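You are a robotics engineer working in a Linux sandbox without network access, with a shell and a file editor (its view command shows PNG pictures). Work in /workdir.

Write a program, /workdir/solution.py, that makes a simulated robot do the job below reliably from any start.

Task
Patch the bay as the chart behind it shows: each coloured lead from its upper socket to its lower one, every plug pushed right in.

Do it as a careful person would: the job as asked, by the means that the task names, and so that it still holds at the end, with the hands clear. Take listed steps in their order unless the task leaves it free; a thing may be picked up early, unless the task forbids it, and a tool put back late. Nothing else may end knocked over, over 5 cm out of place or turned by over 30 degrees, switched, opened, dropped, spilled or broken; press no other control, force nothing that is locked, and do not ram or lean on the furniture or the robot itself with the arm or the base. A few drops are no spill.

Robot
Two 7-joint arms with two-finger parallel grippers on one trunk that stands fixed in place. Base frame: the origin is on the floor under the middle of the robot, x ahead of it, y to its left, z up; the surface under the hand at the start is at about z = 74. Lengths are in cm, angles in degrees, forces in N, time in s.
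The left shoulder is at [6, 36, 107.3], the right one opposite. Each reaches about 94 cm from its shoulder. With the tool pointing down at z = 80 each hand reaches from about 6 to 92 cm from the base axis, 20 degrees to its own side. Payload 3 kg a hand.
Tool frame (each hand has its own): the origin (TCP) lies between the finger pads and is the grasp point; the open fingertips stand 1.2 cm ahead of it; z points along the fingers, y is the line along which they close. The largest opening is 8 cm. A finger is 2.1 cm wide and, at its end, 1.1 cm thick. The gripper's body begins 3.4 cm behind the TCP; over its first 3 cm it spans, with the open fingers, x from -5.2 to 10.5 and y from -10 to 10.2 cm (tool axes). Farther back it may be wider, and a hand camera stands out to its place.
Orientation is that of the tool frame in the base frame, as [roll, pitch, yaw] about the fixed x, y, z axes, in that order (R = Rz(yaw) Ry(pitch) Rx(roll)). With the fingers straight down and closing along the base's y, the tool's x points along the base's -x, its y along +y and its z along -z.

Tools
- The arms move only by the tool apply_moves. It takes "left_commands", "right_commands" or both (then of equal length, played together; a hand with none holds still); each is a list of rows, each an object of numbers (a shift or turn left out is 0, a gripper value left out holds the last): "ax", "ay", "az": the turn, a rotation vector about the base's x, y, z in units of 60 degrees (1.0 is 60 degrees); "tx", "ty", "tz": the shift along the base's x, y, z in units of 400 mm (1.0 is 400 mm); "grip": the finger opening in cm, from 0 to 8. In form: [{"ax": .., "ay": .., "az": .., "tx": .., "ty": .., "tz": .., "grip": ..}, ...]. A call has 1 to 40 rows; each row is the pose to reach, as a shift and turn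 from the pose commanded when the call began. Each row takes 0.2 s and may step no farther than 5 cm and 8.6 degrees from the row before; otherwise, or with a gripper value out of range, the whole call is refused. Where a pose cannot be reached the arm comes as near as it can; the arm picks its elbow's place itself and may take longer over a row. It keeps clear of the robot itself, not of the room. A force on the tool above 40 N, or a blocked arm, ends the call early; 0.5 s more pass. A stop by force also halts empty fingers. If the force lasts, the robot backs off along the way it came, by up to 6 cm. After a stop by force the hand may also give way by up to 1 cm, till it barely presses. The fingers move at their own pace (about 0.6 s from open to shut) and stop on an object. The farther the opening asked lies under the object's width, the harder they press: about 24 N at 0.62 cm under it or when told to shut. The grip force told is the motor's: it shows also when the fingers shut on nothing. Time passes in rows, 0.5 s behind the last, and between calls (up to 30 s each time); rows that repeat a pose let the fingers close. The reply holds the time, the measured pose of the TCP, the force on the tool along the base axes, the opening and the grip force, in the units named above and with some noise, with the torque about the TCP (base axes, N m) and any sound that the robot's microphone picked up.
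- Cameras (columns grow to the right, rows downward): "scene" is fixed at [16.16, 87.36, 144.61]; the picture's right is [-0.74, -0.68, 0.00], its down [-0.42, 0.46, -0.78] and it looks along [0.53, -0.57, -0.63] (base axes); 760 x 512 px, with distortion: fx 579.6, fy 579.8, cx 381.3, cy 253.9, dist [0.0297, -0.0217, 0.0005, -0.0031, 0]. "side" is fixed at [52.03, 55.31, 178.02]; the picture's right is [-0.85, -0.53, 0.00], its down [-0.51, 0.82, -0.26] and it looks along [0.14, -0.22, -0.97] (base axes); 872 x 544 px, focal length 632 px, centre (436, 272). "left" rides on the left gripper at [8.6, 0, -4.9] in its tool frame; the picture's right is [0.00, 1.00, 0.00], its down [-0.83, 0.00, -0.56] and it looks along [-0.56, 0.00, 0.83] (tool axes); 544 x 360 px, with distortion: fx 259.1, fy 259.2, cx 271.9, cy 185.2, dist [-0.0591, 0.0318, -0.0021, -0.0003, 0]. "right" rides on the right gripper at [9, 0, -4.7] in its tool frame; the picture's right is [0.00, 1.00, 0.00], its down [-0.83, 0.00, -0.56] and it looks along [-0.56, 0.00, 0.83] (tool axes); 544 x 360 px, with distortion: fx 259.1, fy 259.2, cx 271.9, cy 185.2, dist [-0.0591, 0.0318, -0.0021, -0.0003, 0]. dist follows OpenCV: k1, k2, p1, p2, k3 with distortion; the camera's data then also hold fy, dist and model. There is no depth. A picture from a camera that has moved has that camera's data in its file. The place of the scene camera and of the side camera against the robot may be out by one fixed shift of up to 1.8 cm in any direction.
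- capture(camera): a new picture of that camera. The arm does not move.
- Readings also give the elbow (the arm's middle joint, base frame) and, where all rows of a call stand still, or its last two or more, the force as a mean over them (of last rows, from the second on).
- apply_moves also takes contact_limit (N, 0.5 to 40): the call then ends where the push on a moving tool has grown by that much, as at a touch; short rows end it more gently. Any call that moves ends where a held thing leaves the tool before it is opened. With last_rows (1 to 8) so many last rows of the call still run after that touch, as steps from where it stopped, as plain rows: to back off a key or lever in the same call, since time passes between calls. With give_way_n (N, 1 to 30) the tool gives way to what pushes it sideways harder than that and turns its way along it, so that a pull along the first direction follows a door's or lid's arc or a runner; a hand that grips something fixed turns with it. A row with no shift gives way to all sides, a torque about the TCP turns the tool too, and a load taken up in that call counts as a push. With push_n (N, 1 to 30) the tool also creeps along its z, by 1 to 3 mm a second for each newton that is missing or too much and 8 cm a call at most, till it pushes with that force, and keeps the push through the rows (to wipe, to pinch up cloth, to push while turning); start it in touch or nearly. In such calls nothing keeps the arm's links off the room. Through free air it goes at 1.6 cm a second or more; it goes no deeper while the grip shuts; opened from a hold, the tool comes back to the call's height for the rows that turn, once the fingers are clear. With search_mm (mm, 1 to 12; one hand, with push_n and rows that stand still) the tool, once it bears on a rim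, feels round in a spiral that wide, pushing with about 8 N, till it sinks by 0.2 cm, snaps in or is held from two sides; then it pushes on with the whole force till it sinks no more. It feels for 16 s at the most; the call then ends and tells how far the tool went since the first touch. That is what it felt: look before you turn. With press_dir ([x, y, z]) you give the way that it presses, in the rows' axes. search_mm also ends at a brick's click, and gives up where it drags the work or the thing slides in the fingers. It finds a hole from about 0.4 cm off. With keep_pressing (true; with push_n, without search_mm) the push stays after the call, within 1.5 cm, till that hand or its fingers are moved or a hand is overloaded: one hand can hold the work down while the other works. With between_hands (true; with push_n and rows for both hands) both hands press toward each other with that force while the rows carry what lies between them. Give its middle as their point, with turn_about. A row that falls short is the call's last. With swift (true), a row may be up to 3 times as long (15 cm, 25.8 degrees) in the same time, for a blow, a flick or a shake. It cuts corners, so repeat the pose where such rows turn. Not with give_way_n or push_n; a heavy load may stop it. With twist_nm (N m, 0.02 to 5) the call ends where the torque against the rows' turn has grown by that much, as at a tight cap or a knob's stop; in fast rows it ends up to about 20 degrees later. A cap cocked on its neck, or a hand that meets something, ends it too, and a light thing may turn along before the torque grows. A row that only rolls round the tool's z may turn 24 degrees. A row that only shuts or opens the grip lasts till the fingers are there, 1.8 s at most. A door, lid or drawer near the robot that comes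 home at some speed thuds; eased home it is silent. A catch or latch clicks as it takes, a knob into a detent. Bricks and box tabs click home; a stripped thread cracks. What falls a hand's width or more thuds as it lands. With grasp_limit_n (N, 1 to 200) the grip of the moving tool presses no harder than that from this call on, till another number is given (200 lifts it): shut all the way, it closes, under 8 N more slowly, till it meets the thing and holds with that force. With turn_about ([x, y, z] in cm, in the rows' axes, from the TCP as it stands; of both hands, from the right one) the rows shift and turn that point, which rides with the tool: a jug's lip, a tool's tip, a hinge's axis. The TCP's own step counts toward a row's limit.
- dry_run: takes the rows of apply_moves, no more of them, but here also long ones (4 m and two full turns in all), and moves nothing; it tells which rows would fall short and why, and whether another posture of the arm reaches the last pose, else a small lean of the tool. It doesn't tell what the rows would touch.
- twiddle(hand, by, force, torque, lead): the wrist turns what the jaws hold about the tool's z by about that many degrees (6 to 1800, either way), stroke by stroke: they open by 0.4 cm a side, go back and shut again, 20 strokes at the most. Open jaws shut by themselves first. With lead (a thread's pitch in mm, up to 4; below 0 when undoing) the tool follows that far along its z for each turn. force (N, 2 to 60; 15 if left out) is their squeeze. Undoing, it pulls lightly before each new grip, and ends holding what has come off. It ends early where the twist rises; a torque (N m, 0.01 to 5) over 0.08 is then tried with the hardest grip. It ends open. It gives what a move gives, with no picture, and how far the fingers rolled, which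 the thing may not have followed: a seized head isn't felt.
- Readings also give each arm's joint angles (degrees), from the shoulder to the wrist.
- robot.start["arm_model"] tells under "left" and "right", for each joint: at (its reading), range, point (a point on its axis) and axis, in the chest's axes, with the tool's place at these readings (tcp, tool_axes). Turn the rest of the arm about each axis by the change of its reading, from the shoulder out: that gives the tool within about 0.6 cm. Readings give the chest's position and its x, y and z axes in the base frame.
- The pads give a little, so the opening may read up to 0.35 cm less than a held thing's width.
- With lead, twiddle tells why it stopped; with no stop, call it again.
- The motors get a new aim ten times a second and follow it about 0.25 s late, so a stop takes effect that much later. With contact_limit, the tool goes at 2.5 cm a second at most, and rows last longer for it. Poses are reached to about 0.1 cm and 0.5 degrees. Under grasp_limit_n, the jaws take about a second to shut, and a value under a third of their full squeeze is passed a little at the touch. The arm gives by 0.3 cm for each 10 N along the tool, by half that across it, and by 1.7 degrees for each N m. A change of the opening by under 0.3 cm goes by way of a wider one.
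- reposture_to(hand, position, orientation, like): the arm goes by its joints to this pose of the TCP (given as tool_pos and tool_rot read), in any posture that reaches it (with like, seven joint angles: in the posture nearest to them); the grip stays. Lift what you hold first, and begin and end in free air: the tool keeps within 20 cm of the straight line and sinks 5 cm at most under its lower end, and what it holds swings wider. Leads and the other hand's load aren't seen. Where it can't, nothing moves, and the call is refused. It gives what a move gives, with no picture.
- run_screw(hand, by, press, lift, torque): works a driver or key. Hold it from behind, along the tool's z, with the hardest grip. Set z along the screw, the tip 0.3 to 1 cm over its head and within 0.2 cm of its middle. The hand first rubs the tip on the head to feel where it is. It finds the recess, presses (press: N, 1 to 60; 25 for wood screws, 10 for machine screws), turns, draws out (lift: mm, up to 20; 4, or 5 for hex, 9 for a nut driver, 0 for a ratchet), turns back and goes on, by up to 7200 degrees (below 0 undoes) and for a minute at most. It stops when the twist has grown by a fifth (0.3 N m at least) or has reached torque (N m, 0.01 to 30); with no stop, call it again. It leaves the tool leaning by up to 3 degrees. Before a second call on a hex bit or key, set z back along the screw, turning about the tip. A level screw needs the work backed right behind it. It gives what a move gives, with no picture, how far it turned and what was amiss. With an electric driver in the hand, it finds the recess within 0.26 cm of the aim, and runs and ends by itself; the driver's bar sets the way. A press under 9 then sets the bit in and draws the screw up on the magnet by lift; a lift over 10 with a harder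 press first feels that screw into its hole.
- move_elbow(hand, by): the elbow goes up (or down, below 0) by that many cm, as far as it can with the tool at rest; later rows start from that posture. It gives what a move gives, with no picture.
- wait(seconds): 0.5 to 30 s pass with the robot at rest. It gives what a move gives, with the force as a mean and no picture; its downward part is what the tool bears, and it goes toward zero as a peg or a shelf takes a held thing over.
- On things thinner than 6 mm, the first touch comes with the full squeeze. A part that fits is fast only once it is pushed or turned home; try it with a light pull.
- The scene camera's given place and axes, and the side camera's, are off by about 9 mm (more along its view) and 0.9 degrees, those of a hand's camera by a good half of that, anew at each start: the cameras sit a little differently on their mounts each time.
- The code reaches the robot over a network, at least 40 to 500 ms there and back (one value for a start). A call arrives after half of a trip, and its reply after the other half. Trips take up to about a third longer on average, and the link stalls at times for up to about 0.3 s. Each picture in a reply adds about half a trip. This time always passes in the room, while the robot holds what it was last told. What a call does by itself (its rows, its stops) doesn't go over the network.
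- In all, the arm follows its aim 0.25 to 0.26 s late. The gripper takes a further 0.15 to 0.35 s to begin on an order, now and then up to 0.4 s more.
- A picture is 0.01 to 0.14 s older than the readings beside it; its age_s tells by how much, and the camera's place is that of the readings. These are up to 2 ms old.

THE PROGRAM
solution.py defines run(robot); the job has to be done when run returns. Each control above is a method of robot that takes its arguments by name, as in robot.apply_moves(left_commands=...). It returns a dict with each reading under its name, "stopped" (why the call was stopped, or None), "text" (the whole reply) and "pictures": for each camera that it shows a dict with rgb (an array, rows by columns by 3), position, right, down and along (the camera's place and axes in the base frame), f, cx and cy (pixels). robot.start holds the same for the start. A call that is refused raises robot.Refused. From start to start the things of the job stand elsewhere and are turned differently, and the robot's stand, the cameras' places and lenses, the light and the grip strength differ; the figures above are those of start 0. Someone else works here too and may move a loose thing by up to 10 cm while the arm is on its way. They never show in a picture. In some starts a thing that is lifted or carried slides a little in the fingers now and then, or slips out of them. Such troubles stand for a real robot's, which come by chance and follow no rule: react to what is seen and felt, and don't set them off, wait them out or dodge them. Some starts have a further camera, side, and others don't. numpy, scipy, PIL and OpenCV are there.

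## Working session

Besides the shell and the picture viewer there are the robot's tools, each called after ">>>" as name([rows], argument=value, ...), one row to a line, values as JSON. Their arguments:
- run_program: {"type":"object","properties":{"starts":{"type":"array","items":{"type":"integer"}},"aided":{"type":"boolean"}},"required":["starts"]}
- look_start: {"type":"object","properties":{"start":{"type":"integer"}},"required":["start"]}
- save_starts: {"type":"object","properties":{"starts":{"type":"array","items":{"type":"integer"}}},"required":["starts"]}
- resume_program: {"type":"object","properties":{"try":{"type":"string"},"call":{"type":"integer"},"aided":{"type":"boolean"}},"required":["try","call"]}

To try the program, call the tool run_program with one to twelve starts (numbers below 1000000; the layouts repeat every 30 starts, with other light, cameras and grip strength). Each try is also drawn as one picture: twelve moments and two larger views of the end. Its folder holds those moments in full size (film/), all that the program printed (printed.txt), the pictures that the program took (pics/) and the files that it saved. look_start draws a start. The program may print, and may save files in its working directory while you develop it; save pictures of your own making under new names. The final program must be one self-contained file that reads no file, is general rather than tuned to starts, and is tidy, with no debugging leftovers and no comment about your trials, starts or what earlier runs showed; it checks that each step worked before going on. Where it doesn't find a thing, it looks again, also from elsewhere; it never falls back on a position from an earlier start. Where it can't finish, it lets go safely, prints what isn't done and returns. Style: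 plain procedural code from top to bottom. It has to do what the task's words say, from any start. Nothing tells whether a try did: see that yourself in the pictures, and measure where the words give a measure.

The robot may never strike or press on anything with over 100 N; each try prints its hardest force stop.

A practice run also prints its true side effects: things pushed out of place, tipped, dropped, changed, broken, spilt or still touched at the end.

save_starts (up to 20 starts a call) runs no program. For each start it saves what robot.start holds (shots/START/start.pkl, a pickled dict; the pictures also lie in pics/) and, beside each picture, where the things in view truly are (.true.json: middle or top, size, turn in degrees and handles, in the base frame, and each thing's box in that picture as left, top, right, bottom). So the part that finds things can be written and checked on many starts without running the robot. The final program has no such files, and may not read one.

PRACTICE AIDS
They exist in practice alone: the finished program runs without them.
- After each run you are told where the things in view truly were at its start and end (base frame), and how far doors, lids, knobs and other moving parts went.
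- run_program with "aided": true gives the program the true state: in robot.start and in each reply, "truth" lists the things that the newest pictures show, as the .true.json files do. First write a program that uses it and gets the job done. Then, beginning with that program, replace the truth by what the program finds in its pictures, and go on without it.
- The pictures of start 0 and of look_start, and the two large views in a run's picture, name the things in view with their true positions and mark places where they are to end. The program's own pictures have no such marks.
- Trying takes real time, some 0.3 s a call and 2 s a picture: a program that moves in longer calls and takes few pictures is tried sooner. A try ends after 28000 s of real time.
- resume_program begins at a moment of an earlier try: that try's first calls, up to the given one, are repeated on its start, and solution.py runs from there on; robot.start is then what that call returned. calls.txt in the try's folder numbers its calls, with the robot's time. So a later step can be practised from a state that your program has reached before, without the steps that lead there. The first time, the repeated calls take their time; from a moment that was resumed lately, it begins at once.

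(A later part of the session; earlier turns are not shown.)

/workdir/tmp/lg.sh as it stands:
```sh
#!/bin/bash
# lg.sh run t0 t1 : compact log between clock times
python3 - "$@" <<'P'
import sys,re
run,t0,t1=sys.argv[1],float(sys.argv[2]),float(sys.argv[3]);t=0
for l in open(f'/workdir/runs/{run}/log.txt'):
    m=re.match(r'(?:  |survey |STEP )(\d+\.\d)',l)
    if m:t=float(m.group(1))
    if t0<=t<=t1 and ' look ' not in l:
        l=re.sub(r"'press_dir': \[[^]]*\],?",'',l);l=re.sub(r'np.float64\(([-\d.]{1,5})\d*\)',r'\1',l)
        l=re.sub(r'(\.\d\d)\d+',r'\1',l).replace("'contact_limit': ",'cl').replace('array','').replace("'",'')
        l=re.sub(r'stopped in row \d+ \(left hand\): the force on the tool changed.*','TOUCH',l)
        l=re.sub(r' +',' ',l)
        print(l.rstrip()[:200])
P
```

>>> run_program(starts=[91,93,94,97,107,108,112,113,114,115,116,102], aided=true)

```text
start 91: the program ran to its end; ended at 1251 s after 585 calls; force stops 0; side effects: none; picture: runs/024_start91/film.png
truly, at the start (base frame, cm): red patch lead middle [67.0, 56.9, 74.3]; red plug middle [76.5, 59.0, 74.7], turned -90.0 degrees; red plug middle [76.5, 54.7, 74.7], turned -90.0 degrees; orange patch lead middle [72.8, 6.4, 74.3]; orange plug middle [81.6, 10.5, 74.7], turned -78.0 degrees; orange plug middle [82.5, 6.3, 74.7], turned -78.0 degrees; yellow patch lead middle [67.0, 39.7, 74.3]; yellow plug middle [76.5, 41.8, 74.7], turned -90.0 degrees; yellow plug middle [76.5, 37.5, 74.7], turned -90.0 degrees; green patch lead middle [67.0, 22.4, 74.3]; green plug middle [76.5, 24.6, 74.7], turned -90.0 degrees; green plug middle [76.5, 20.3, 74.7], turned -90.0 degrees; blue patch lead middle [73.0, 68.3, 74.3]; blue plug middle [82.1,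 65.1, 74.7], turned -122.0 degrees; blue plug middle [79.8, 61.5, 74.7], turned -122.0 degrees; purple patch lead middle [65.1, -0.2, 74.3]
truly, at the end (base frame, cm): red patch lead middle [74.0, 46.3, 76.7]; red plug middle [82.8, 50.1, 81.0], turned -90.0 degrees; red plug middle [82.8, 41.7, 76.8], turned -90.0 degrees; orange patch lead middle [73.8, 47.5, 77.0]; orange plug middle [82.8, 50.1, 76.8], turned -90.0 degrees; orange plug middle [82.8, 45.9, 81.0], turned -90.0 degrees; yellow patch lead middle [73.9, 40.3, 76.9]; yellow plug middle [82.8, 41.7, 81.0], turned -90.0 degrees; yellow plug middle [82.8, 37.5, 76.8], turned -90.0 degrees; green patch lead middle [74.6, 40.9, 77.2]; green plug middle [82.8, 37.5, 81.0], turned -90.0 degrees; green plug middle [82.8, 45.8, 76.8], turned -90.0 degrees; blue patch lead middle [74.1, 29.4, 77.3]; blue plug middle [82.8, 33.3, 81.0], turned -90.0 degrees; blue plug middle [82.8, 29.1, 76.8], turned -90.0 degrees; purple patch lead middle [74.2, 26.4, 77.6]
The bay is patched as the chart shows.

start 93: the program ran to its end; ended at 1456 s after 703 calls; force stops 0; side effects: none; picture: runs/024_start93/film.png
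truly, at the start (base frame, cm): red patch lead middle [67.0, 56.9, 74.3]; red plug middle [76.5, 59.0, 74.7], turned -90.0 degrees; red plug middle [76.5, 54.7, 74.7], turned -90.0 degrees; orange patch lead middle [67.0, 13.9, 74.3]; orange plug middle [76.5, 16.0, 74.7], turned -90.0 degrees; orange plug middle [76.5, 11.7, 74.7], turned -90.0 degrees; yellow patch lead middle [66.3, 40.6, 74.3]; yellow plug middle [75.9, 41.7, 74.7], turned -96.0 degrees; yellow plug middle [75.5, 37.4, 74.7], turned -96.0 degrees; green patch lead middle [67.0, 22.4, 74.3]; green plug middle [76.5, 24.6, 74.7], turned -90.0 degrees; green plug middle [76.5, 20.3, 74.7], turned -90.0 degrees; blue patch lead middle [68.6, 62.9, 74.3]; blue plug middle [77.0, 67.7, 74.7], turned -73.0 degrees; blue plug middle [78.2, 63.6, 74.7], turned -73.0 degrees; purple patch lead middle [66.1, 5.2, 74.3]
truly, at the end (base frame, cm): red patch lead middle [74.7, 46.9, 77.1]; red plug middle [82.8, 41.7, 76.8], turned -90.0 degrees; red plug middle [82.8, 50.0, 81.0], turned -90.0 degrees; orange patch lead middle [73.8, 47.5, 77.0]; orange plug middle [82.8, 50.1, 76.8], turned -90.0 degrees; orange plug middle [82.8, 45.9, 81.0], turned -90.0 degrees; yellow patch lead middle [73.8, 40.1, 77.0]; yellow plug middle [82.8, 41.7, 81.0], turned -90.0 degrees; yellow plug middle [82.8, 37.5, 76.8], turned -90.0 degrees; green patch lead middle [74.8, 40.8, 76.9]; green plug middle [82.8, 37.5, 81.0], turned -90.0 degrees; green plug middle [82.8, 45.8, 76.8], turned -90.0 degrees; blue patch lead middle [74.0, 29.5, 77.3]; blue plug middle [82.8, 33.3, 81.0], turned -90.0 degrees; blue plug middle [82.8, 29.1, 76.8], turned -90.0 degrees; purple patch lead middle [74.2, 26.8, 77.4]
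The bay is patched as the chart shows.

start 94: the program ran to its end; ended at 1416 s after 591 calls; force stops 0; side effects: none; picture: runs/024_start94/film.png
truly, at the start (base frame, cm): red patch lead middle [66.6, 55.4, 74.3]; red plug middle [75.6, 59.0, 74.7], turned -81.0 degrees; red plug middle [76.3, 54.8, 74.7], turned -81.0 degrees; orange patch lead middle [67.0, 13.9, 74.3]; orange plug middle [76.5, 16.0, 74.7], turned -90.0 degrees; orange plug middle [76.5, 11.7, 74.7], turned -90.0 degrees; yellow patch lead middle [67.1, 39.7, 74.3]; yellow plug middle [76.5, 41.8, 74.7], turned -90.0 degrees; yellow plug middle [76.5, 37.5, 74.7], turned -90.0 degrees; green patch lead middle [67.1, 22.4, 74.3]; green plug middle [76.5, 24.6, 74.7], turned -90.0 degrees; green plug middle [76.5, 20.3, 74.7], turned -90.0 degrees; blue patch lead middle [70.0, 67.7, 74.3]; blue plug middle [79.6, 68.5, 74.7], turned -98.0 degrees; blue plug middle [79.0, 64.2, 74.7], turned -98.0 degrees; purple patch lead middle [74.6, 7.8, 74.3]
truly, at the end (base frame, cm): red patch lead middle [74.0, 46.2, 76.8]; red plug middle [82.8, 50.0, 81.0], turned -90.0 degrees; red plug middle [82.8, 41.6, 76.8], turned -90.0 degrees; orange patch lead middle [73.8, 47.4, 77.0]; orange plug middle [82.8, 50.0, 76.8], turned -90.0 degrees; orange plug middle [82.8, 45.8, 81.0], turned -90.0 degrees; yellow patch lead middle [73.9, 40.2, 76.8]; yellow plug middle [82.8, 41.6, 81.0], turned -90.0 degrees; yellow plug middle [82.8, 37.4, 76.8], turned -90.0 degrees; green patch lead middle [74.5, 41.0, 77.5]; green plug middle [82.8, 37.4, 81.0], turned -90.0 degrees; green plug middle [82.8, 45.8, 76.8], turned -90.0 degrees; blue patch lead middle [74.1,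 29.3, 77.3]; blue plug middle [82.8, 33.2, 81.0], turned -90.0 degrees; blue plug middle [82.8, 29.0, 76.8], turned -90.0 degrees; purple patch lead middle [74.0, 26.4, 77.7]
The bay is patched as the chart shows.

start 97: the program ran to its end; ended at 1523 s after 646 calls; force stops 0; side effects: none; picture: runs/024_start97/film.png
truly, at the start (base frame, cm): red patch lead middle [67.0, 56.9, 74.3]; red plug middle [76.5, 59.0, 74.7], turned -90.0 degrees; red plug middle [76.5, 54.7, 74.7], turned -90.0 degrees; orange patch lead middle [75.0, 11.7, 74.3]; orange plug middle [84.4, 9.2, 74.7], turned -118.0 degrees; orange plug middle [82.3, 5.4, 74.7], turned -118.0 degrees; yellow patch lead middle [67.0, 39.7, 74.3]; yellow plug middle [76.5, 41.8, 74.7], turned -90.0 degrees; yellow plug middle [76.5, 37.5, 74.7], turned -90.0 degrees; green patch lead middle [67.2, 20.3, 74.3]; green plug middle [76.4, 23.5, 74.7], turned -84.0 degrees; green plug middle [76.8, 19.2, 74.7], turned -84.0 degrees; blue patch lead middle [68.6, 67.5, 74.3]; blue plug middle [77.8, 70.8, 74.7], turned -83.0 degrees; blue plug middle [78.3, 66.5, 74.7], turned -83.0 degrees; purple patch lead middle [63.6, 0.1, 74.3]
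truly, at the end (base frame, cm): red patch lead middle [74.0, 46.3, 77.0]; red plug middle [82.8, 50.1, 81.0], turned -90.0 degrees; red plug middle [82.8, 41.7, 76.8], turned -90.0 degrees; orange patch lead middle [74.4, 47.8, 76.9]; orange plug middle [82.8, 45.9, 81.0], turned -90.0 degrees; orange plug middle [82.8, 50.0, 76.8], turned -90.0 degrees; yellow patch lead middle [74.3, 39.6, 76.9]; yellow plug middle [82.9, 37.5, 76.8], turned -90.0 degrees; yellow plug middle [82.9, 41.6, 81.0], turned -90.0 degrees; green patch lead middle [74.0, 41.4, 77.0]; green plug middle [82.8, 45.9, 76.8], turned -90.0 degrees; green plug middle [82.9, 37.5, 81.0], turned -90.0 degrees; blue patch lead middle [74.1, 31.7, 77.7]; blue plug middle [82.8, 29.1, 76.8], turned -90.0 degrees; blue plug middle [82.9, 33.2, 81.0], turned -90.0 degrees; purple patch lead middle [74.1, 27.4, 77.4]
The bay is patched as the chart shows.

start 107: the program ran to its end; ended at 1480 s after 660 calls; force stops 0; side effects: none; picture: runs/024_start107/film.png
truly, at the start (base frame, cm): red patch lead middle [69.0, 56.0, 74.3]; red plug middle [77.7, 60.3, 74.7], turned -76.0 degrees; red plug middle [78.7, 56.1, 74.7], turned -76.0 degrees; orange patch lead middle [67.0, 13.9, 74.3]; orange plug middle [76.5, 16.0, 74.7], turned -90.0 degrees; orange plug middle [76.5, 11.7, 74.7], turned -90.0 degrees; yellow patch lead middle [66.5, 35.4, 74.3]; yellow plug middle [74.8, 40.3, 74.7], turned -72.0 degrees; yellow plug middle [76.1, 36.2, 74.7], turned -72.0 degrees; green patch lead middle [67.1, 22.4, 74.3]; green plug middle [76.5, 24.6, 74.7], turned -90.0 degrees; green plug middle [76.5, 20.3, 74.7], turned -90.0 degrees; blue patch lead middle [68.3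, 68.8, 74.3]; blue plug middle [77.4, 72.1, 74.7], turned -83.0 degrees; blue plug middle [77.9, 67.8, 74.7], turned -83.0 degrees; purple patch lead middle [73.7, -0.1, 74.3]
truly, at the end (base frame, cm): red patch lead middle [74.2, 46.1, 77.9]; red plug middle [82.8, 41.6, 76.8], turned -90.0 degrees; red plug middle [82.8, 50.0, 81.0], turned -90.0 degrees; orange patch lead middle [74.2, 47.8, 76.5]; orange plug middle [82.8, 50.0, 76.8], turned -90.0 degrees; orange plug middle [82.8, 45.8, 81.0], turned -89.0 degrees; yellow patch lead middle [73.8, 40.0, 76.9]; yellow plug middle [82.8, 41.6, 81.0], turned -90.0 degrees; yellow plug middle [82.8, 37.4, 76.8], turned -90.0 degrees; green patch lead middle [74.8, 40.7, 76.9]; green plug middle [82.8, 37.4, 81.0], turned -90.0 degrees; green plug middle [82.8, 45.8, 76.8], turned -90.0 degrees; blue patch lead middle [74.1, 29.4, 77.2]; blue plug middle [82.8, 33.2, 81.0], turned -90.0 degrees; blue plug middle [82.8, 29.0, 76.8], turned -90.0 degrees; purple patch lead middle [74.3, 26.6, 77.4]
The bay is patched as the chart shows.

start 108: the program ran to its end; ended at 1514 s after 630 calls; force stops 0; side effects: none; picture: runs/024_start108/film.png
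truly, at the start (base frame, cm): red patch lead middle [73.9, 56.9, 74.3]; red plug middle [81.4, 63.0, 74.7], turned -63.0 degrees; red plug middle [83.3, 59.2, 74.7], turned -63.0 degrees; orange patch lead middle [75.6, 9.4, 74.3]; orange plug middle [85.2, 8.2, 74.7], turned -110.0 degrees; orange plug middle [83.7, 4.1, 74.7], turned -110.0 degrees; yellow patch lead middle [67.0, 39.7, 74.3]; yellow plug middle [76.5, 41.8, 74.7], turned -90.0 degrees; yellow plug middle [76.5, 37.5, 74.7], turned -90.0 degrees; green patch lead middle [65.3, 22.6, 74.3]; green plug middle [74.5, 25.4, 74.7], turned -86.0 degrees; green plug middle [74.9, 21.1, 74.7], turned -86.0 degrees; blue patch lead middle [62.8, 72.3, 74.3]; blue plug middle [71.9, 68.8, 74.7], turned -124.0 degrees; blue plug middle [69.4, 65.3, 74.7], turned -124.0 degrees; purple patch lead middle [64.1, 0.7, 74.3]
truly, at the end (base frame, cm): red patch lead middle [74.2, 46.2, 77.6]; red plug middle [82.8, 41.7, 76.8], turned -90.0 degrees; red plug middle [82.8, 50.0, 81.0], turned -90.0 degrees; orange patch lead middle [74.1, 46.7, 77.2]; orange plug middle [82.8, 50.1, 76.8], turned -90.0 degrees; orange plug middle [82.8, 45.9, 81.0], turned -90.0 degrees; yellow patch lead middle [73.9, 40.2, 77.8]; yellow plug middle [82.8, 41.7, 81.0], turned -90.0 degrees; yellow plug middle [82.8, 37.5, 76.8], turned -90.0 degrees; green patch lead middle [74.1, 40.9, 77.8]; green plug middle [82.8, 37.5, 81.0], turned -90.0 degrees; green plug middle [82.8, 45.8, 76.8], turned -90.0 degrees; blue patch lead middle [74.0, 29.5, 77.8]; blue plug middle [82.8, 33.3, 81.0], turned -90.0 degrees; blue plug middle [82.8, 29.1, 76.8], turned -90.0 degrees; purple patch lead middle [74.0, 26.7, 77.4]
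The bay is patched as the chart shows.

start 112: the program ran to its end; ended at 1259 s after 595 calls; force stops 0; side effects: none; picture: runs/024_start112/film.png
truly, at the start (base frame, cm): red patch lead middle [67.1, 56.8, 74.3]; red plug middle [76.5, 59.0, 74.7], turned -90.0 degrees; red plug middle [76.5, 54.7, 74.7], turned -90.0 degrees; orange patch lead middle [67.0, 13.9, 74.3]; orange plug middle [76.5, 16.0, 74.7], turned -90.0 degrees; orange plug middle [76.5, 11.7, 74.7], turned -90.0 degrees; yellow patch lead middle [67.1, 39.7, 74.3]; yellow plug middle [76.5, 41.8, 74.7], turned -90.0 degrees; yellow plug middle [76.5, 37.5, 74.7], turned -90.0 degrees; green patch lead middle [67.1, 22.4, 74.3]; green plug middle [76.5, 24.6, 74.7], turned -90.0 degrees; green plug middle [76.5, 20.3, 74.7], turned -90.0 degrees; blue patch lead middle [63.1, 67.5, 74.3]; blue plug middle [72.5, 69.5, 74.7], turned -91.0 degrees; blue plug middle [72.5, 65.2, 74.7], turned -91.0 degrees; purple patch lead middle [64.3, 1.0, 74.3]
truly, at the end (base frame, cm): red patch lead middle [74.1, 46.3, 76.6]; red plug middle [82.8, 50.0, 81.0], turned -90.0 degrees; red plug middle [82.8, 41.6, 76.8], turned -90.0 degrees; orange patch lead middle [73.8, 47.5, 77.1]; orange plug middle [82.8, 50.0, 76.8], turned -90.0 degrees; orange plug middle [82.8, 45.8, 81.0], turned -90.0 degrees; yellow patch lead middle [73.9, 40.2, 76.9]; yellow plug middle [82.8, 41.6, 81.0], turned -90.0 degrees; yellow plug middle [82.8, 37.4, 76.8], turned -90.0 degrees; green patch lead middle [74.4, 41.2, 77.5]; green plug middle [82.8, 37.5, 81.0], turned -90.0 degrees; green plug middle [82.8, 45.8, 76.8], turned -90.0 degrees; blue patch lead middle [74.1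, 29.4, 77.3]; blue plug middle [82.8, 33.2, 81.0], turned -90.0 degrees; blue plug middle [82.8, 29.0, 76.8], turned -90.0 degrees; purple patch lead middle [74.2, 26.6, 77.5]
The bay is patched as the chart shows.

start 113: the program ran to its end; ended at 1340 s after 597 calls; force stops 0; side effects: none; picture: runs/024_start113/film.png
truly, at the start (base frame, cm): red patch lead middle [67.0, 56.9, 74.3]; red plug middle [76.5, 59.0, 74.7], turned -90.0 degrees; red plug middle [76.5, 54.7, 74.7], turned -90.0 degrees; orange patch lead middle [67.0, 13.9, 74.3]; orange plug middle [76.5, 16.0, 74.7], turned -90.0 degrees; orange plug middle [76.5, 11.7, 74.7], turned -90.0 degrees; yellow patch lead middle [67.0, 39.7, 74.3]; yellow plug middle [76.5, 41.8, 74.7], turned -90.0 degrees; yellow plug middle [76.5, 37.5, 74.7], turned -90.0 degrees; green patch lead middle [67.0, 22.4, 74.3]; green plug middle [76.5, 24.6, 74.7], turned -90.0 degrees; green plug middle [76.5, 20.3, 74.7], turned -90.0 degrees; blue patch lead middle [70.3, 69.7, 74.3]; blue plug middle [79.1, 65.7, 74.7], turned -127.0 degrees; blue plug middle [76.5, 62.2, 74.7], turned -127.0 degrees; purple patch lead middle [66.7, -0.3, 74.3]
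truly, at the end (base frame, cm): red patch lead middle [74.5, 44.9, 77.4]; red plug middle [82.8, 41.7, 76.8], turned -90.0 degrees; red plug middle [82.8, 50.0, 81.0], turned -90.0 degrees; orange patch lead middle [73.9, 47.4, 76.8]; orange plug middle [82.8, 50.1, 76.8], turned -90.0 degrees; orange plug middle [82.8, 45.9, 81.0], turned -90.0 degrees; yellow patch lead middle [73.7, 40.0, 77.2]; yellow plug middle [82.8, 41.7, 81.0], turned -90.0 degrees; yellow plug middle [82.8, 37.5, 76.8], turned -90.0 degrees; green patch lead middle [74.6, 42.7, 77.7]; green plug middle [82.8, 37.5, 81.0], turned -90.0 degrees; green plug middle [82.8, 45.8, 76.8], turned -90.0 degrees; blue patch lead middle [73.6, 31.5, 77.4]; blue plug middle [82.8, 33.3, 81.0], turned -90.0 degrees; blue plug middle [82.8, 29.1, 76.8], turned -90.0 degrees; purple patch lead middle [73.9, 27.1, 77.7]
The bay is patched as the chart shows.

start 114: the program ran to its end; ended at 1255 s after 591 calls; force stops 0; side effects: none; picture: runs/024_start114/film.png
truly, at the start (base frame, cm): red patch lead middle [67.1, 56.8, 74.3]; red plug middle [76.5, 59.0, 74.7], turned -90.0 degrees; red plug middle [76.5, 54.7, 74.7], turned -90.0 degrees; orange patch lead middle [67.0, 13.9, 74.3]; orange plug middle [76.5, 16.0, 74.7], turned -90.0 degrees; orange plug middle [76.5, 11.7, 74.7], turned -90.0 degrees; yellow patch lead middle [67.1, 39.7, 74.3]; yellow plug middle [76.5, 41.8, 74.7], turned -90.0 degrees; yellow plug middle [76.5, 37.5, 74.7], turned -90.0 degrees; green patch lead middle [67.1, 22.4, 74.3]; green plug middle [76.5, 24.6, 74.7], turned -90.0 degrees; green plug middle [76.5, 20.3, 74.7], turned -90.0 degrees; blue patch lead middle [67.4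, 64.9, 74.3]; blue plug middle [75.4, 70.2, 74.7], turned -69.0 degrees; blue plug middle [76.9, 66.2, 74.7], turned -69.0 degrees; purple patch lead middle [73.0, 6.6, 74.3]
truly, at the end (base frame, cm): red patch lead middle [74.0, 46.3, 76.7]; red plug middle [82.8, 50.0, 81.0], turned -90.0 degrees; red plug middle [82.8, 41.6, 76.8], turned -90.0 degrees; orange patch lead middle [73.8, 47.4, 77.0]; orange plug middle [82.8, 50.0, 76.8], turned -90.0 degrees; orange plug middle [82.8, 45.8, 81.0], turned -90.0 degrees; yellow patch lead middle [73.9, 40.3, 76.8]; yellow plug middle [82.8, 41.6, 81.0], turned -90.0 degrees; yellow plug middle [82.8, 37.4, 76.8], turned -90.0 degrees; green patch lead middle [74.6, 40.9, 77.3]; green plug middle [82.8, 37.4, 81.0], turned -90.0 degrees; green plug middle [82.8, 45.8, 76.8], turned -90.0 degrees; blue patch lead middle [73.9, 29.7, 77.3]; blue plug middle [82.8, 33.2, 81.0], turned -90.0 degrees; blue plug middle [82.8, 29.0, 76.8], turned -90.0 degrees; purple patch lead middle [74.0, 27.0, 77.6]
The bay is patched as the chart shows.

start 115: the program ran to its end; ended at 1367 s after 610 calls; force stops 0; side effects: none; picture: runs/024_start115/film.png
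truly, at the start (base frame, cm): red patch lead middle [67.0, 56.9, 74.3]; red plug middle [76.5, 59.0, 74.7], turned -90.0 degrees; red plug middle [76.5, 54.7, 74.7], turned -90.0 degrees; orange patch lead middle [67.0, 13.9, 74.3]; orange plug middle [76.5, 16.0, 74.7], turned -90.0 degrees; orange plug middle [76.5, 11.7, 74.7], turned -90.0 degrees; yellow patch lead middle [67.0, 39.7, 74.3]; yellow plug middle [76.5, 41.8, 74.7], turned -90.0 degrees; yellow plug middle [76.5, 37.5, 74.7], turned -90.0 degrees; green patch lead middle [67.0, 22.4, 74.3]; green plug middle [76.5, 24.6, 74.7], turned -90.0 degrees; green plug middle [76.5, 20.3, 74.7], turned -90.0 degrees; blue patch lead middle [68.8, 73.9, 74.3]; blue plug middle [77.8, 70.4, 74.7], turned -124.0 degrees; blue plug middle [75.4, 66.8, 74.7], turned -124.0 degrees; purple patch lead middle [65.3, -1.1, 74.3]
truly, at the end (base frame, cm): red patch lead middle [74.0, 46.2, 76.7]; red plug middle [82.8, 50.1, 81.0], turned -90.0 degrees; red plug middle [82.8, 41.7, 76.8], turned -90.0 degrees; orange patch lead middle [73.8, 47.4, 77.0]; orange plug middle [82.8, 50.1, 76.8], turned -90.0 degrees; orange plug middle [82.8, 45.9, 81.0], turned -90.0 degrees; yellow patch lead middle [73.9, 40.3, 76.9]; yellow plug middle [82.8, 41.7, 81.0], turned -90.0 degrees; yellow plug middle [82.8, 37.5, 76.8], turned -90.0 degrees; green patch lead middle [74.7, 40.8, 77.2]; green plug middle [82.8, 37.5, 81.0], turned -90.0 degrees; green plug middle [82.8, 45.8, 76.8], turned -90.0 degrees; blue patch lead middle [74.2, 29.1, 77.6]; blue plug middle [82.8, 33.3, 81.0], turned -90.0 degrees; blue plug middle [82.8, 29.1, 76.8], turned -90.0 degrees; purple patch lead middle [74.0, 27.0, 77.3]
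The bay is patched as the chart shows.

start 116: the program ran to its end; ended at 1499 s after 717 calls; force stops 0; side effects: none; picture: runs/024_start116/film.png
truly, at the start (base frame, cm): red patch lead middle [67.1, 56.8, 74.3]; red plug middle [76.5, 59.0, 74.7], turned -90.0 degrees; red plug middle [76.5, 54.7, 74.7], turned -90.0 degrees; orange patch lead middle [67.0, 13.9, 74.3]; orange plug middle [76.5, 16.0, 74.7], turned -90.0 degrees; orange plug middle [76.5, 11.7, 74.7], turned -90.0 degrees; yellow patch lead middle [67.1, 39.7, 74.3]; yellow plug middle [76.5, 41.8, 74.7], turned -90.0 degrees; yellow plug middle [76.5, 37.5, 74.7], turned -90.0 degrees; green patch lead middle [67.1, 22.4, 74.3]; green plug middle [76.5, 24.6, 74.7], turned -90.0 degrees; green plug middle [76.5, 20.3, 74.7], turned -90.0 degrees; blue patch lead middle [60.7, 71.7, 74.3]; blue plug middle [70.0, 69.0, 74.7], turned -119.0 degrees; blue plug middle [67.9, 65.3, 74.7], turned -119.0 degrees; purple patch lead middle [62.1, 0.8, 74.3]
truly, at the end (base frame, cm): red patch lead middle [73.8, 46.2, 77.2]; red plug middle [82.8, 50.0, 81.0], turned -90.0 degrees; red plug middle [82.8, 41.6, 76.8], turned -90.0 degrees; orange patch lead middle [74.3, 46.9, 77.4]; orange plug middle [82.8, 45.8, 81.0], turned -91.0 degrees; orange plug middle [82.8, 50.0, 76.8], turned -90.0 degrees; yellow patch lead middle [74.2, 40.0, 77.1]; yellow plug middle [82.8, 37.4, 76.8], turned -90.0 degrees; yellow plug middle [82.8, 41.6, 81.0], turned -90.0 degrees; green patch lead middle [73.8, 41.3, 77.2]; green plug middle [82.8, 45.8, 76.8], turned -90.0 degrees; green plug middle [82.8, 37.4, 81.0], turned -90.0 degrees; blue patch lead middle [74.5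, 31.1, 76.7]; blue plug middle [82.8, 29.0, 76.8], turned -90.0 degrees; blue plug middle [82.8, 33.2, 81.0], turned -90.0 degrees; purple patch lead middle [74.1, 27.6, 77.4]
The bay is patched as the chart shows.

start 102: the program ran to its end; ended at 1457 s after 645 calls; force stops 0; side effects: none; picture: runs/024_start102/film.png
truly, at the start (base frame, cm): red patch lead middle [67.0, 56.8, 74.5]; red plug middle [76.4, 59.0, 74.7], turned -90.0 degrees; red plug middle [76.5, 54.7, 74.7], turned -90.0 degrees; orange patch lead middle [69.6, 11.5, 74.5]; orange plug middle [78.9, 14.4, 74.7], turned -84.0 degrees; orange plug middle [79.2, 9.8, 74.7], turned -89.0 degrees; yellow patch lead middle [67.1, 39.7, 74.3]; yellow plug middle [76.5, 41.8, 74.7], turned -90.0 degrees; yellow plug middle [76.5, 37.5, 74.7], turned -90.0 degrees; green patch lead middle [65.9, 22.6, 74.3]; green plug middle [75.2, 25.3, 74.7], turned -87.0 degrees; green plug middle [75.4, 21.0, 74.7], turned -87.0 degrees; blue patch lead middle [67.8, 62.9, 74.5]; blue plug middle [74.0, 70.5, 74.7], turned -51.0 degrees; blue plug middle [76.3, 66.9, 74.7], turned -53.0 degrees; purple patch lead middle [75.7, 6.9, 74.3]
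truly, at the end (base frame, cm): red patch lead middle [74.3, 46.5, 76.3]; red plug middle [82.8, 50.0, 81.0], turned -90.0 degrees; red plug middle [82.8, 41.6, 76.8], turned -90.0 degrees; orange patch lead middle [73.9, 47.1, 76.9]; orange plug middle [82.8, 50.0, 76.8], turned -90.0 degrees; orange plug middle [82.8, 45.8, 81.0], turned -90.0 degrees; yellow patch lead middle [73.9, 40.2, 76.8]; yellow plug middle [82.8, 41.6, 81.0], turned -90.0 degrees; yellow plug middle [82.8, 37.4, 76.8], turned -90.0 degrees; green patch lead middle [74.6, 40.8, 77.4]; green plug middle [82.8, 37.4, 81.0], turned -90.0 degrees; green plug middle [82.8, 45.8, 76.8], turned -90.0 degrees; blue patch lead middle [73.7, 31.4, 77.4]; blue plug middle [82.8, 33.2, 81.0], turned -90.0 degrees; blue plug middle [82.8, 29.0, 76.8], turned -90.0 degrees; purple patch lead middle [73.6, 27.3, 77.8]
The bay is patched as the chart shows.
```

```bash
cd /workdir; for r in runs/024_*; do bash tmp/sm.sh $(basename $r) | grep "==\|<<<\|rock\|SEARCH" | cut -c1-200; done
```

```text
== 024_start102
135.7 s0 Or at(-5,-21,0.7,6,0) 0.92 STOP@202.2 d0.14 p0.29 SEARCH pin(1.25,0.15,-0.26) rock(1.58,-2.3) home 0.09s 
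721.3 s9 O at(-19,-2,1.1,-110,0) 0.93 STOP@761.3 d1.03 p1.18 pin(1.18,0.1,-0.17) rock(1.59,-3.07) home 0.1s 
789.1 s7 Wr shift3.5 at(-7,-6,0.7,1,-1) 0.85 park   <<<<<
861.9 s7 Wr at(-20,7,0.7,75,-0) 0.7 STOP@927.2 d-0.12 p-0.08 SEARCH pin(1.73,0.07,-0.11) home 0.13s 
1112.7 s6 Vl at(0,-32,0.7,-14,0) 0.92 STOP@1179.3 d-0.03 p-0. SEARCH pin(1.14,0.09,-0.18) rock(1.52,-3.8) home 0.12s 
1277.2 s14 W at(-19,-30,1.0,-92,-10) 0.81 STOP@1323.2 d1.09 p1.28 pin(1.28,0.1,-0.09) rock(1.64,-3.38) home 0.11s 
1351.6 s15 P at(-13,-16,0.8,-79,-4) 0.91 STOP@1389.8 d1.09 p1.21 pin(1.21,0.11,-0.11) rock(1.49,-3.27) home -0.33   <<<<<
== 024_start107
133.3 s3 Yl shift3.0 at(-9,5,0.7,18,0) 0.9 park STOP@194.2   <<<<<
650.2 s8 R shift7.7 CC0.96 STOP@676.9   <<<<<
693.2 s8 R shift3.0 at(-19,-7,0.9,-101,1) 0.93 park   <<<<<
885.0 s10 Y at(-20,18,0.8,107,-4) 0.93 STOP@924.9 d0.22 p0.8 pin(0.8,-0.01,0.06) rock(1.07,2.72) rock(1.07,5.72) rock(1.06,8.52) rock(1.43,0.02) rock(1.58,-2.98) home -0.0s 
== 024_start108
426.6 s0 Or shift3.5 at(-0,-31,0.7,-19,0) 0.93 park   <<<<<
509.7 s0 Or at(-18,-6,0.7,91,-1) 0.97 STOP@574.5 d-0.4 p-0.17 SEARCH pin(1.48,-0.,-0.25) home 1.04 home 0.04s 
609.4 s9 O at(-18,0,0.8,-98,-3) 0.9 STOP@652.5 d-0.17 p0.27 SEARCH pin(1.57,-0.09,-0.05) home 0.03s 
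694.3 s2 Rr at(-3,27,0.7,26,0) 0.89 STOP@763.4 d0.99 p1.31 pin(1.31,-0.,-0.13) rock(1.5,-3.2) home 1.02 home 0.01s 
796.9 s8 R at(-20,-9,0.9,-97,-3) 0.89 STOP@844.5 d1.24 p1.41 pin(1.41,-0.06,0.04) rock(1.38,2.71) rock(1.35,5.51) rock(1.31,8.41) rock(1.6,0.21) home 0.06s 
1116.5 s12 B at(-18,8,0.8,96,-0) 0.93 STOP@1157.6 d0.99 p1.42 pin(1.42,-0.,-0.01) rock(1.58,-3.1) home 0.95 home -0.03s 
== 024_start112
1064.3 s13 V at(-18,-26,0.7,-101,0) 0.89 STOP@1105.2 d1.07 p1.39 pin(1.39,-0.06,-0.09) rock(1.75,-3.) home -0.01s 
== 024_start113
406.6 s9 O at(-20,0,1.1,-89,-12) 0.81 STOP@448.5 d0.18 p0.2 SEARCH pin(1.12,-0.01,-0.58) rock(1.17,-6.06) rock(1.34,-9.06) rock(1.68,-11.66) home 1.01 home 0.04s 
586.4 s8 R shift8.6 at(-19,-9,0.7,-97,0) 0.85 STOP@633.8 d0.96 p1.32 pin(1.32,0.04,-0.09) rock(1.5,-3.2) home 0.03s 
662.5 s11 G at(-19,26,0.7,105,-0) 0.92 STOP@708.2 d0.25 p0.77 pin(0.77,0.01,-0.1) rock(1.15,-3.4) rock(1.22,-6.1) rock(1.32,-9.2) rock(1.52,-0.5) home 0.08s 
== 024_start114
213.7 s2 Rl at(-8,19,0.7,-1,-0) 0.92 STOP@273.7 d1.15 p1.27 pin(1.27,0.1,-0.05) rock(1.64,-3.1) home 1.03 home -0.02s 
1130.2 s14 W at(-17,2,0.9,95,-0) 0.7 STOP@1165.9 d0.06 p0.12 SEARCH pin(1.85,0.16,0.15) home -0.01s 
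== 024_start115
307.4 s8 R at(-18,21,0.8,98,-0) 0.93 STOP@350.2 d0.02 p0.48 SEARCH pin(1.63,0.1,0.06) home 0.17s 
934.4 s5 Bl shift3.8 at(-9,32,0.7,-33,-0) 0.86 park   <<<<<
1014.9 s5 Bl at(-9,-28,0.9,-0,-6) 0.97 STOP@1079.9 d0.24 p1.02 pin(1.02,0.02,0.02) rock(1.25,2.97) rock(1.23,5.67) rock(1.21,8.87) rock(1.44,0.37) rock(1.85,-3.13) home 0.11s 
== 024_start116
521.8 s9 O at(-20,29,0.8,93,-6) 0.95 STOP@567.3 d1.02 p1.44 pin(1.44,0.04,0.08) rock(1.68,3.1) home -0.08s 
653.7 s11 G at(-18,-5,0.9,-102,0) 0.9 STOP@689.3 d0.17 p0.2 SEARCH pin(2.08,0.03,-0.09) home -0.08s 
1025.9 s7 Wr shift55.8   <<<<<
1038.4 s7 Wr shift54.3   <<<<<
1052.4 s7 Wr shift26.4   <<<<<
1066.6 s7 Wr shift None   <<<<<
1078.4 s7 Wr shift61.4   <<<<<
1092.0 s7 Wr shift22.2 CC0.87 STOP@1107.9   <<<<<
1121.3 s7 Wr shift30.8 at(-7,-2,0.7,1,-0) 0.43 STOP@1149.3 park STOP@1150.6 STOP@1166.5   <<<<<
1180.2 s7 Wr shift8.2 CC0.93 park   <<<<<
1241.8 s7 Wr STRAY[15] shift3.3 at(-12,1,1.1,-177,-4) 0.93 park STOP@1280.4   <<<<<
1375.6 s14 W at(-19,-1,0.9,78,-10) 0.91 STOP@1411.5 d1.04 p1.42 pin(1.42,0.04,-0.04) rock(1.74,-3.1) home -0.0s 
== 024_start91
617.7 s10 Y at(-17,18,0.8,93,-3) 0.94 STOP@657.6 d1.1 p1.4 pin(1.4,-0.05,-0.1) rock(1.72,-3.19) home 0.08s 
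== 024_start93
126.0 s3 Yl at(-9,2,0.7,-5,0) 0.87 STOP@186.9 d1.25 p1.71 pin(1.71,-0.06,-0.07) home 1.09 home 0.9   <<<<<
526.4 s8 R shift7.1 at(-19,-9,0.7,-102,0) 0.93 STOP@550.6 park STOP@561.5   <<<<<
723.6 s9 O at(-21,2,0.7,-110,1) 0.91 STOP@761.3 d0.15 p0.72 pin(0.72,-0.01,-0.01) rock(1.,-2.6) rock(1.07,-5.6) rock(1.14,-8.5) rock(1.27,0.3) rock(1.43,3.2) rock(1.46,6.) home 1.07 home 0.02s 
798.5 s10 Y at(-21,15,0.8,112,0) 0.93 STOP@838.0 d0.42 p1.28 pin(1.28,-0.06,-0.04) rock(1.53,-2.9) home 1.13 home 0.02s 
953.1 s7 Wl at(-7,-6,0.8,-1,-3) 0.84 STOP@1007.6 d0.14 p0.74 pin(0.74,-0.08,-0.08) rock(1.23,-3.41) rock(1.41,-6.21) rock(1.47,-9.11) home 0.94 home -0.03s 
1184.9 s14 W shift9.8 CC0.93 STOP@1202.2   <<<<<
1217.0 s14 W shift12.3 CC0.9   <<<<<
1254.8 s14 W at(-17,1,0.9,95,-4) 0.87 STOP@1291.5 d1.15 p1.22 pin(1.22,-0.07,-0.07) rock(1.49,-3.34) home 1.26 home -0.05s 
1320.4 s13 V at(-18,-25,0.7,-101,-0) 0.92 STOP@1360.5 d0.17 p0.53 SEARCH pin(1.45,-0.07,-0.19) rock(1.78,-3.4) home 0.96 home -0.04s 
== 024_start94
336.8 s8 R at(-18,21,0.7,94,-2) 0.94 STOP@382.6 d0.08 p1.06 pin(1.06,0.03,0.06) rock(1.18,2.7) rock(1.18,5.5) rock(1.17,8.2) rock(1.54,-0.2) home 0.02s 
== 024_start97
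136.7 s1 Gr at(-8,-12,0.7,5,-0) 0.95 STOP@204.4 d1.14 p1.18 pin(1.18,0.04,-0.09) rock(1.51,-3.2) home 0.15s 
767.4 s11 G at(-19,-5,0.8,-108,-2) 0.89 STOP@807.8 d0.18 p1.06 pin(1.06,0.13,0.) rock(1.17,2.6) rock(1.18,5.4) rock(1.16,8.6) rock(1.49,0.3) home 0.08s 
842.9 s7 Wl at(-7,-6,0.7,-1,-1) 0.82 STOP@902.0 d0.24 p0.3 SEARCH pin(2.01,0.07,0.14) home 0.02s 
935.3 s5 Br at(-6,35,0.8,9,0) 0.93 STOP@1006.6 d0.92 p1.22 pin(1.22,-0.01,-0.14) rock(1.58,-3.2) home 0.95 home 0.06s 
1289.2 s14 W shift7.6 CC0.9   <<<<<
1333.2 s14 W shift9.2 CC0.91   <<<<<
```

```bash
cd /workdir; cat tmp/sv.py | head -5; bash tmp/sm.sh 024_start116 | cut -c1-130; bash tmp/lg.sh 024_start116 800 1130 | grep "plug 6\|plan\|survey" | cut -c1-150; python3 tmp/sv.py 024_start116 800 1130 2 3 544
```

```text
# sv.py run t0 t1 [station indexes] [cols] [width]: sheet of survey pictures
import sys,re,glob,cv2,numpy as np,json,os
run=sys.argv[1];t0,t1=float(sys.argv[2]),float(sys.argv[3])
want=[int(c) for c in (sys.argv[4] if len(sys.argv)>4 else '2')]
cols=int(sys.argv[5]) if len(sys.argv)>5 else 3;W=int(sys.argv[6]) if len(sys.argv)>6 else 544
== 024_start116
32.4 s4 Pl at(-8,11,0.7,1,1) 0.83 d1.61 pin(1.61,0.08,-0.01) home -0.07s 
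116.9 s1 Gr at(-8,-11,0.7,-1,-0) 0.93 d1.5 p1.85 pin(1.85,0.09,-0.04) home 0.89 home -0.07s 
204.2 s3 Yr at(-8,6,0.7,-1,-0) 0.88 d1.73 pin(1.73,0.01,-0.) home -0.07s 
288.0 s2 Rl at(-7,19,0.7,-1,0) 0.92 d1.62 pin(1.62,0.08,0.) home -0.08s 
369.7 s10 Y at(-20,-13,0.7,-96,0) 0.91 STOP@412.4 d1.56 pin(1.56,0.04,0.01) home -0.06s 
435.1 s0 Ol at(-8,-24,0.7,2,0) 0.87 d1.57 pin(1.57,0.04,0.08) home -0.05s 
521.8 s9 O at(-20,29,0.8,93,-6) 0.95 STOP@567.3 d1.02 p1.44 pin(1.44,0.04,0.08) rock(1.68,3.1) home -0.08s 
592.4 s8 R at(-19,22,0.7,98,-0) 0.93 d1.59 pin(1.59,0.08,-0.03) home -0.06s 
653.7 s11 G at(-18,-5,0.9,-102,0) 0.9 STOP@689.3 d0.17 p0.2 SEARCH pin(2.08,0.03,-0.09) home -0.08s 
719.5 s5 Br at(-14,34,0.7,-31,1) 0.96 STOP@786.5 d1.41 p1.79 pin(1.79,0.07,0.04) home 0.93 home -0.06s 
813.5 s12 B at(-18,-21,0.7,-97,-0) 0.91 d1.72 pin(1.72,0.07,-0.06) home -0.02s 
877.0 s6 Vr at(-13,-31,0.7,10,-0) 0.95 STOP@934.6 d1.29 p1.7 pin(1.7,-0.01,0.07) home -0.04s 
960.1 s13 V at(-18,-26,0.7,-98,-1) 0.88 STOP@1000.8 d1.49 p1.93 pin(1.93,0.11,-0.03) home -0.03s 
1025.9 s7 Wr shift55.8   <<<<<
1038.4 s7 Wr shift54.3   <<<<<
1052.4 s7 Wr shift26.4   <<<<<
1066.6 s7 Wr shift None   <<<<<
1078.4 s7 Wr shift61.4   <<<<<
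1092.0 s7 Wr shift22.2 CC0.87 STOP@1107.9   <<<<<
1121.3 s7 Wr shift30.8 at(-7,-2,0.7,1,-0) 0.43 STOP@1149.3 park STOP@1150.6 STOP@1166.5   <<<<<
1180.2 s7 Wr shift8.2 CC0.93 park   <<<<<
1241.8 s7 Wr STRAY[15] shift3.3 at(-12,1,1.1,-177,-4) 0.93 park STOP@1280.4   <<<<<
1295.6 s7 Wl at(-15,-25,0.7,-26,0) 0.48 STOP@1352.2 d1.58 pin(1.58,0.05,-0.01) home -0.05s 
1375.6 s14 W at(-19,-1,0.9,78,-10) 0.91 STOP@1411.5 d1.04 p1.42 pin(1.42,0.04,-0.04) rock(1.74,-3.1) home -0.0s 
1438.0 s15 P at(-20,-14,0.7,-89,0) 0.91 STOP@1475.0 d1.52 p1.93 pin(1.93,0.05,-0.01) home -0.03s 
survey 813.5 unseen [] emptied set() [123, 123, 111, 101, 179, 135, 34, 189]
 plug 6 [-7.78 -2.16 1.04 0.7 3.2 ] 0.43 0.56 0.31
survey 877.0 unseen [] emptied set() [125, 135, 107, 113, 110, 123, 57, 199]
 plug 6 [-7.54 -6.48 0.65 0.19 -0.04] 0.73 0.59 0.33
 plug 6 [-7.59 -2.19 0.86 -0.65 -2.32] 0.48 0.55 0.37
 plan 9.2 Vr V Wr W P
survey 960.1 unseen [] emptied set() [124, 149, 108, 100, 107, 189, 29, 209]
 plug 6 [-7.49 -6.54 0.65 -0.31 -0.03] 0.64 0.49 0.25
 plug 6 [-7.47 -2.21 0.82 -2.35 -1.59] 0.52 0.55 0.35
survey 1025.9 unseen [] emptied set() [122, 164, 103, 112, 105, 132, 40, 196]
 plan 8.1 Wr W P
survey 1038.4 unseen [] emptied set() [125, 147, 112, 107, 100, 132, 45, 206]
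 plug 6 [-7.63 -2.2 0.91 -0.19 -0.29] 0.58 0.51 0.28
 plug 6 [-7.48 -6.44 0.66 0.43 -0.09] 0.45 0.39 -0.1
 plan 8.1 Wr W P
survey 1052.4 unseen [] emptied set() [126, 151, 108, 106, 106, 124, 45, 194]
 plug 6 [-7.54 -6.49 0.65 0.24 0. ] 0.46 0.34 0.07
 plan 8.1 Wr W P
survey 1066.6 unseen [] emptied set() [127, 153, 110, 119, 106, 141, 24, 203]
 plan 8.1 Wr W P
survey 1078.4 unseen [] emptied set() [127, 160, 109, 108, 107, 134, 31, 184]
 plug 6 [-7.49 -6.55 0.67 -0.62 0.06] 0.46 0.43 0.18
 plan 8.1 Wr W P
survey 1092.0 unseen [] emptied set() [129, 152, 112, 110, 104, 129, 28, 179]
 plug 6 [-7.52 -6.52 0.65 0.65 -0.04] 0.44 0.38 0.11
 plan 8.1 Wr W P
survey 1121.3 unseen [] emptied set() [115, 166, 102, 114, 117, 125, 24, 183]
 plug 6 [-7.25 -1.77 0.67 0.22 -0.32] 0.64 0.62 0.49
 plan 7.6 Wr W P
```

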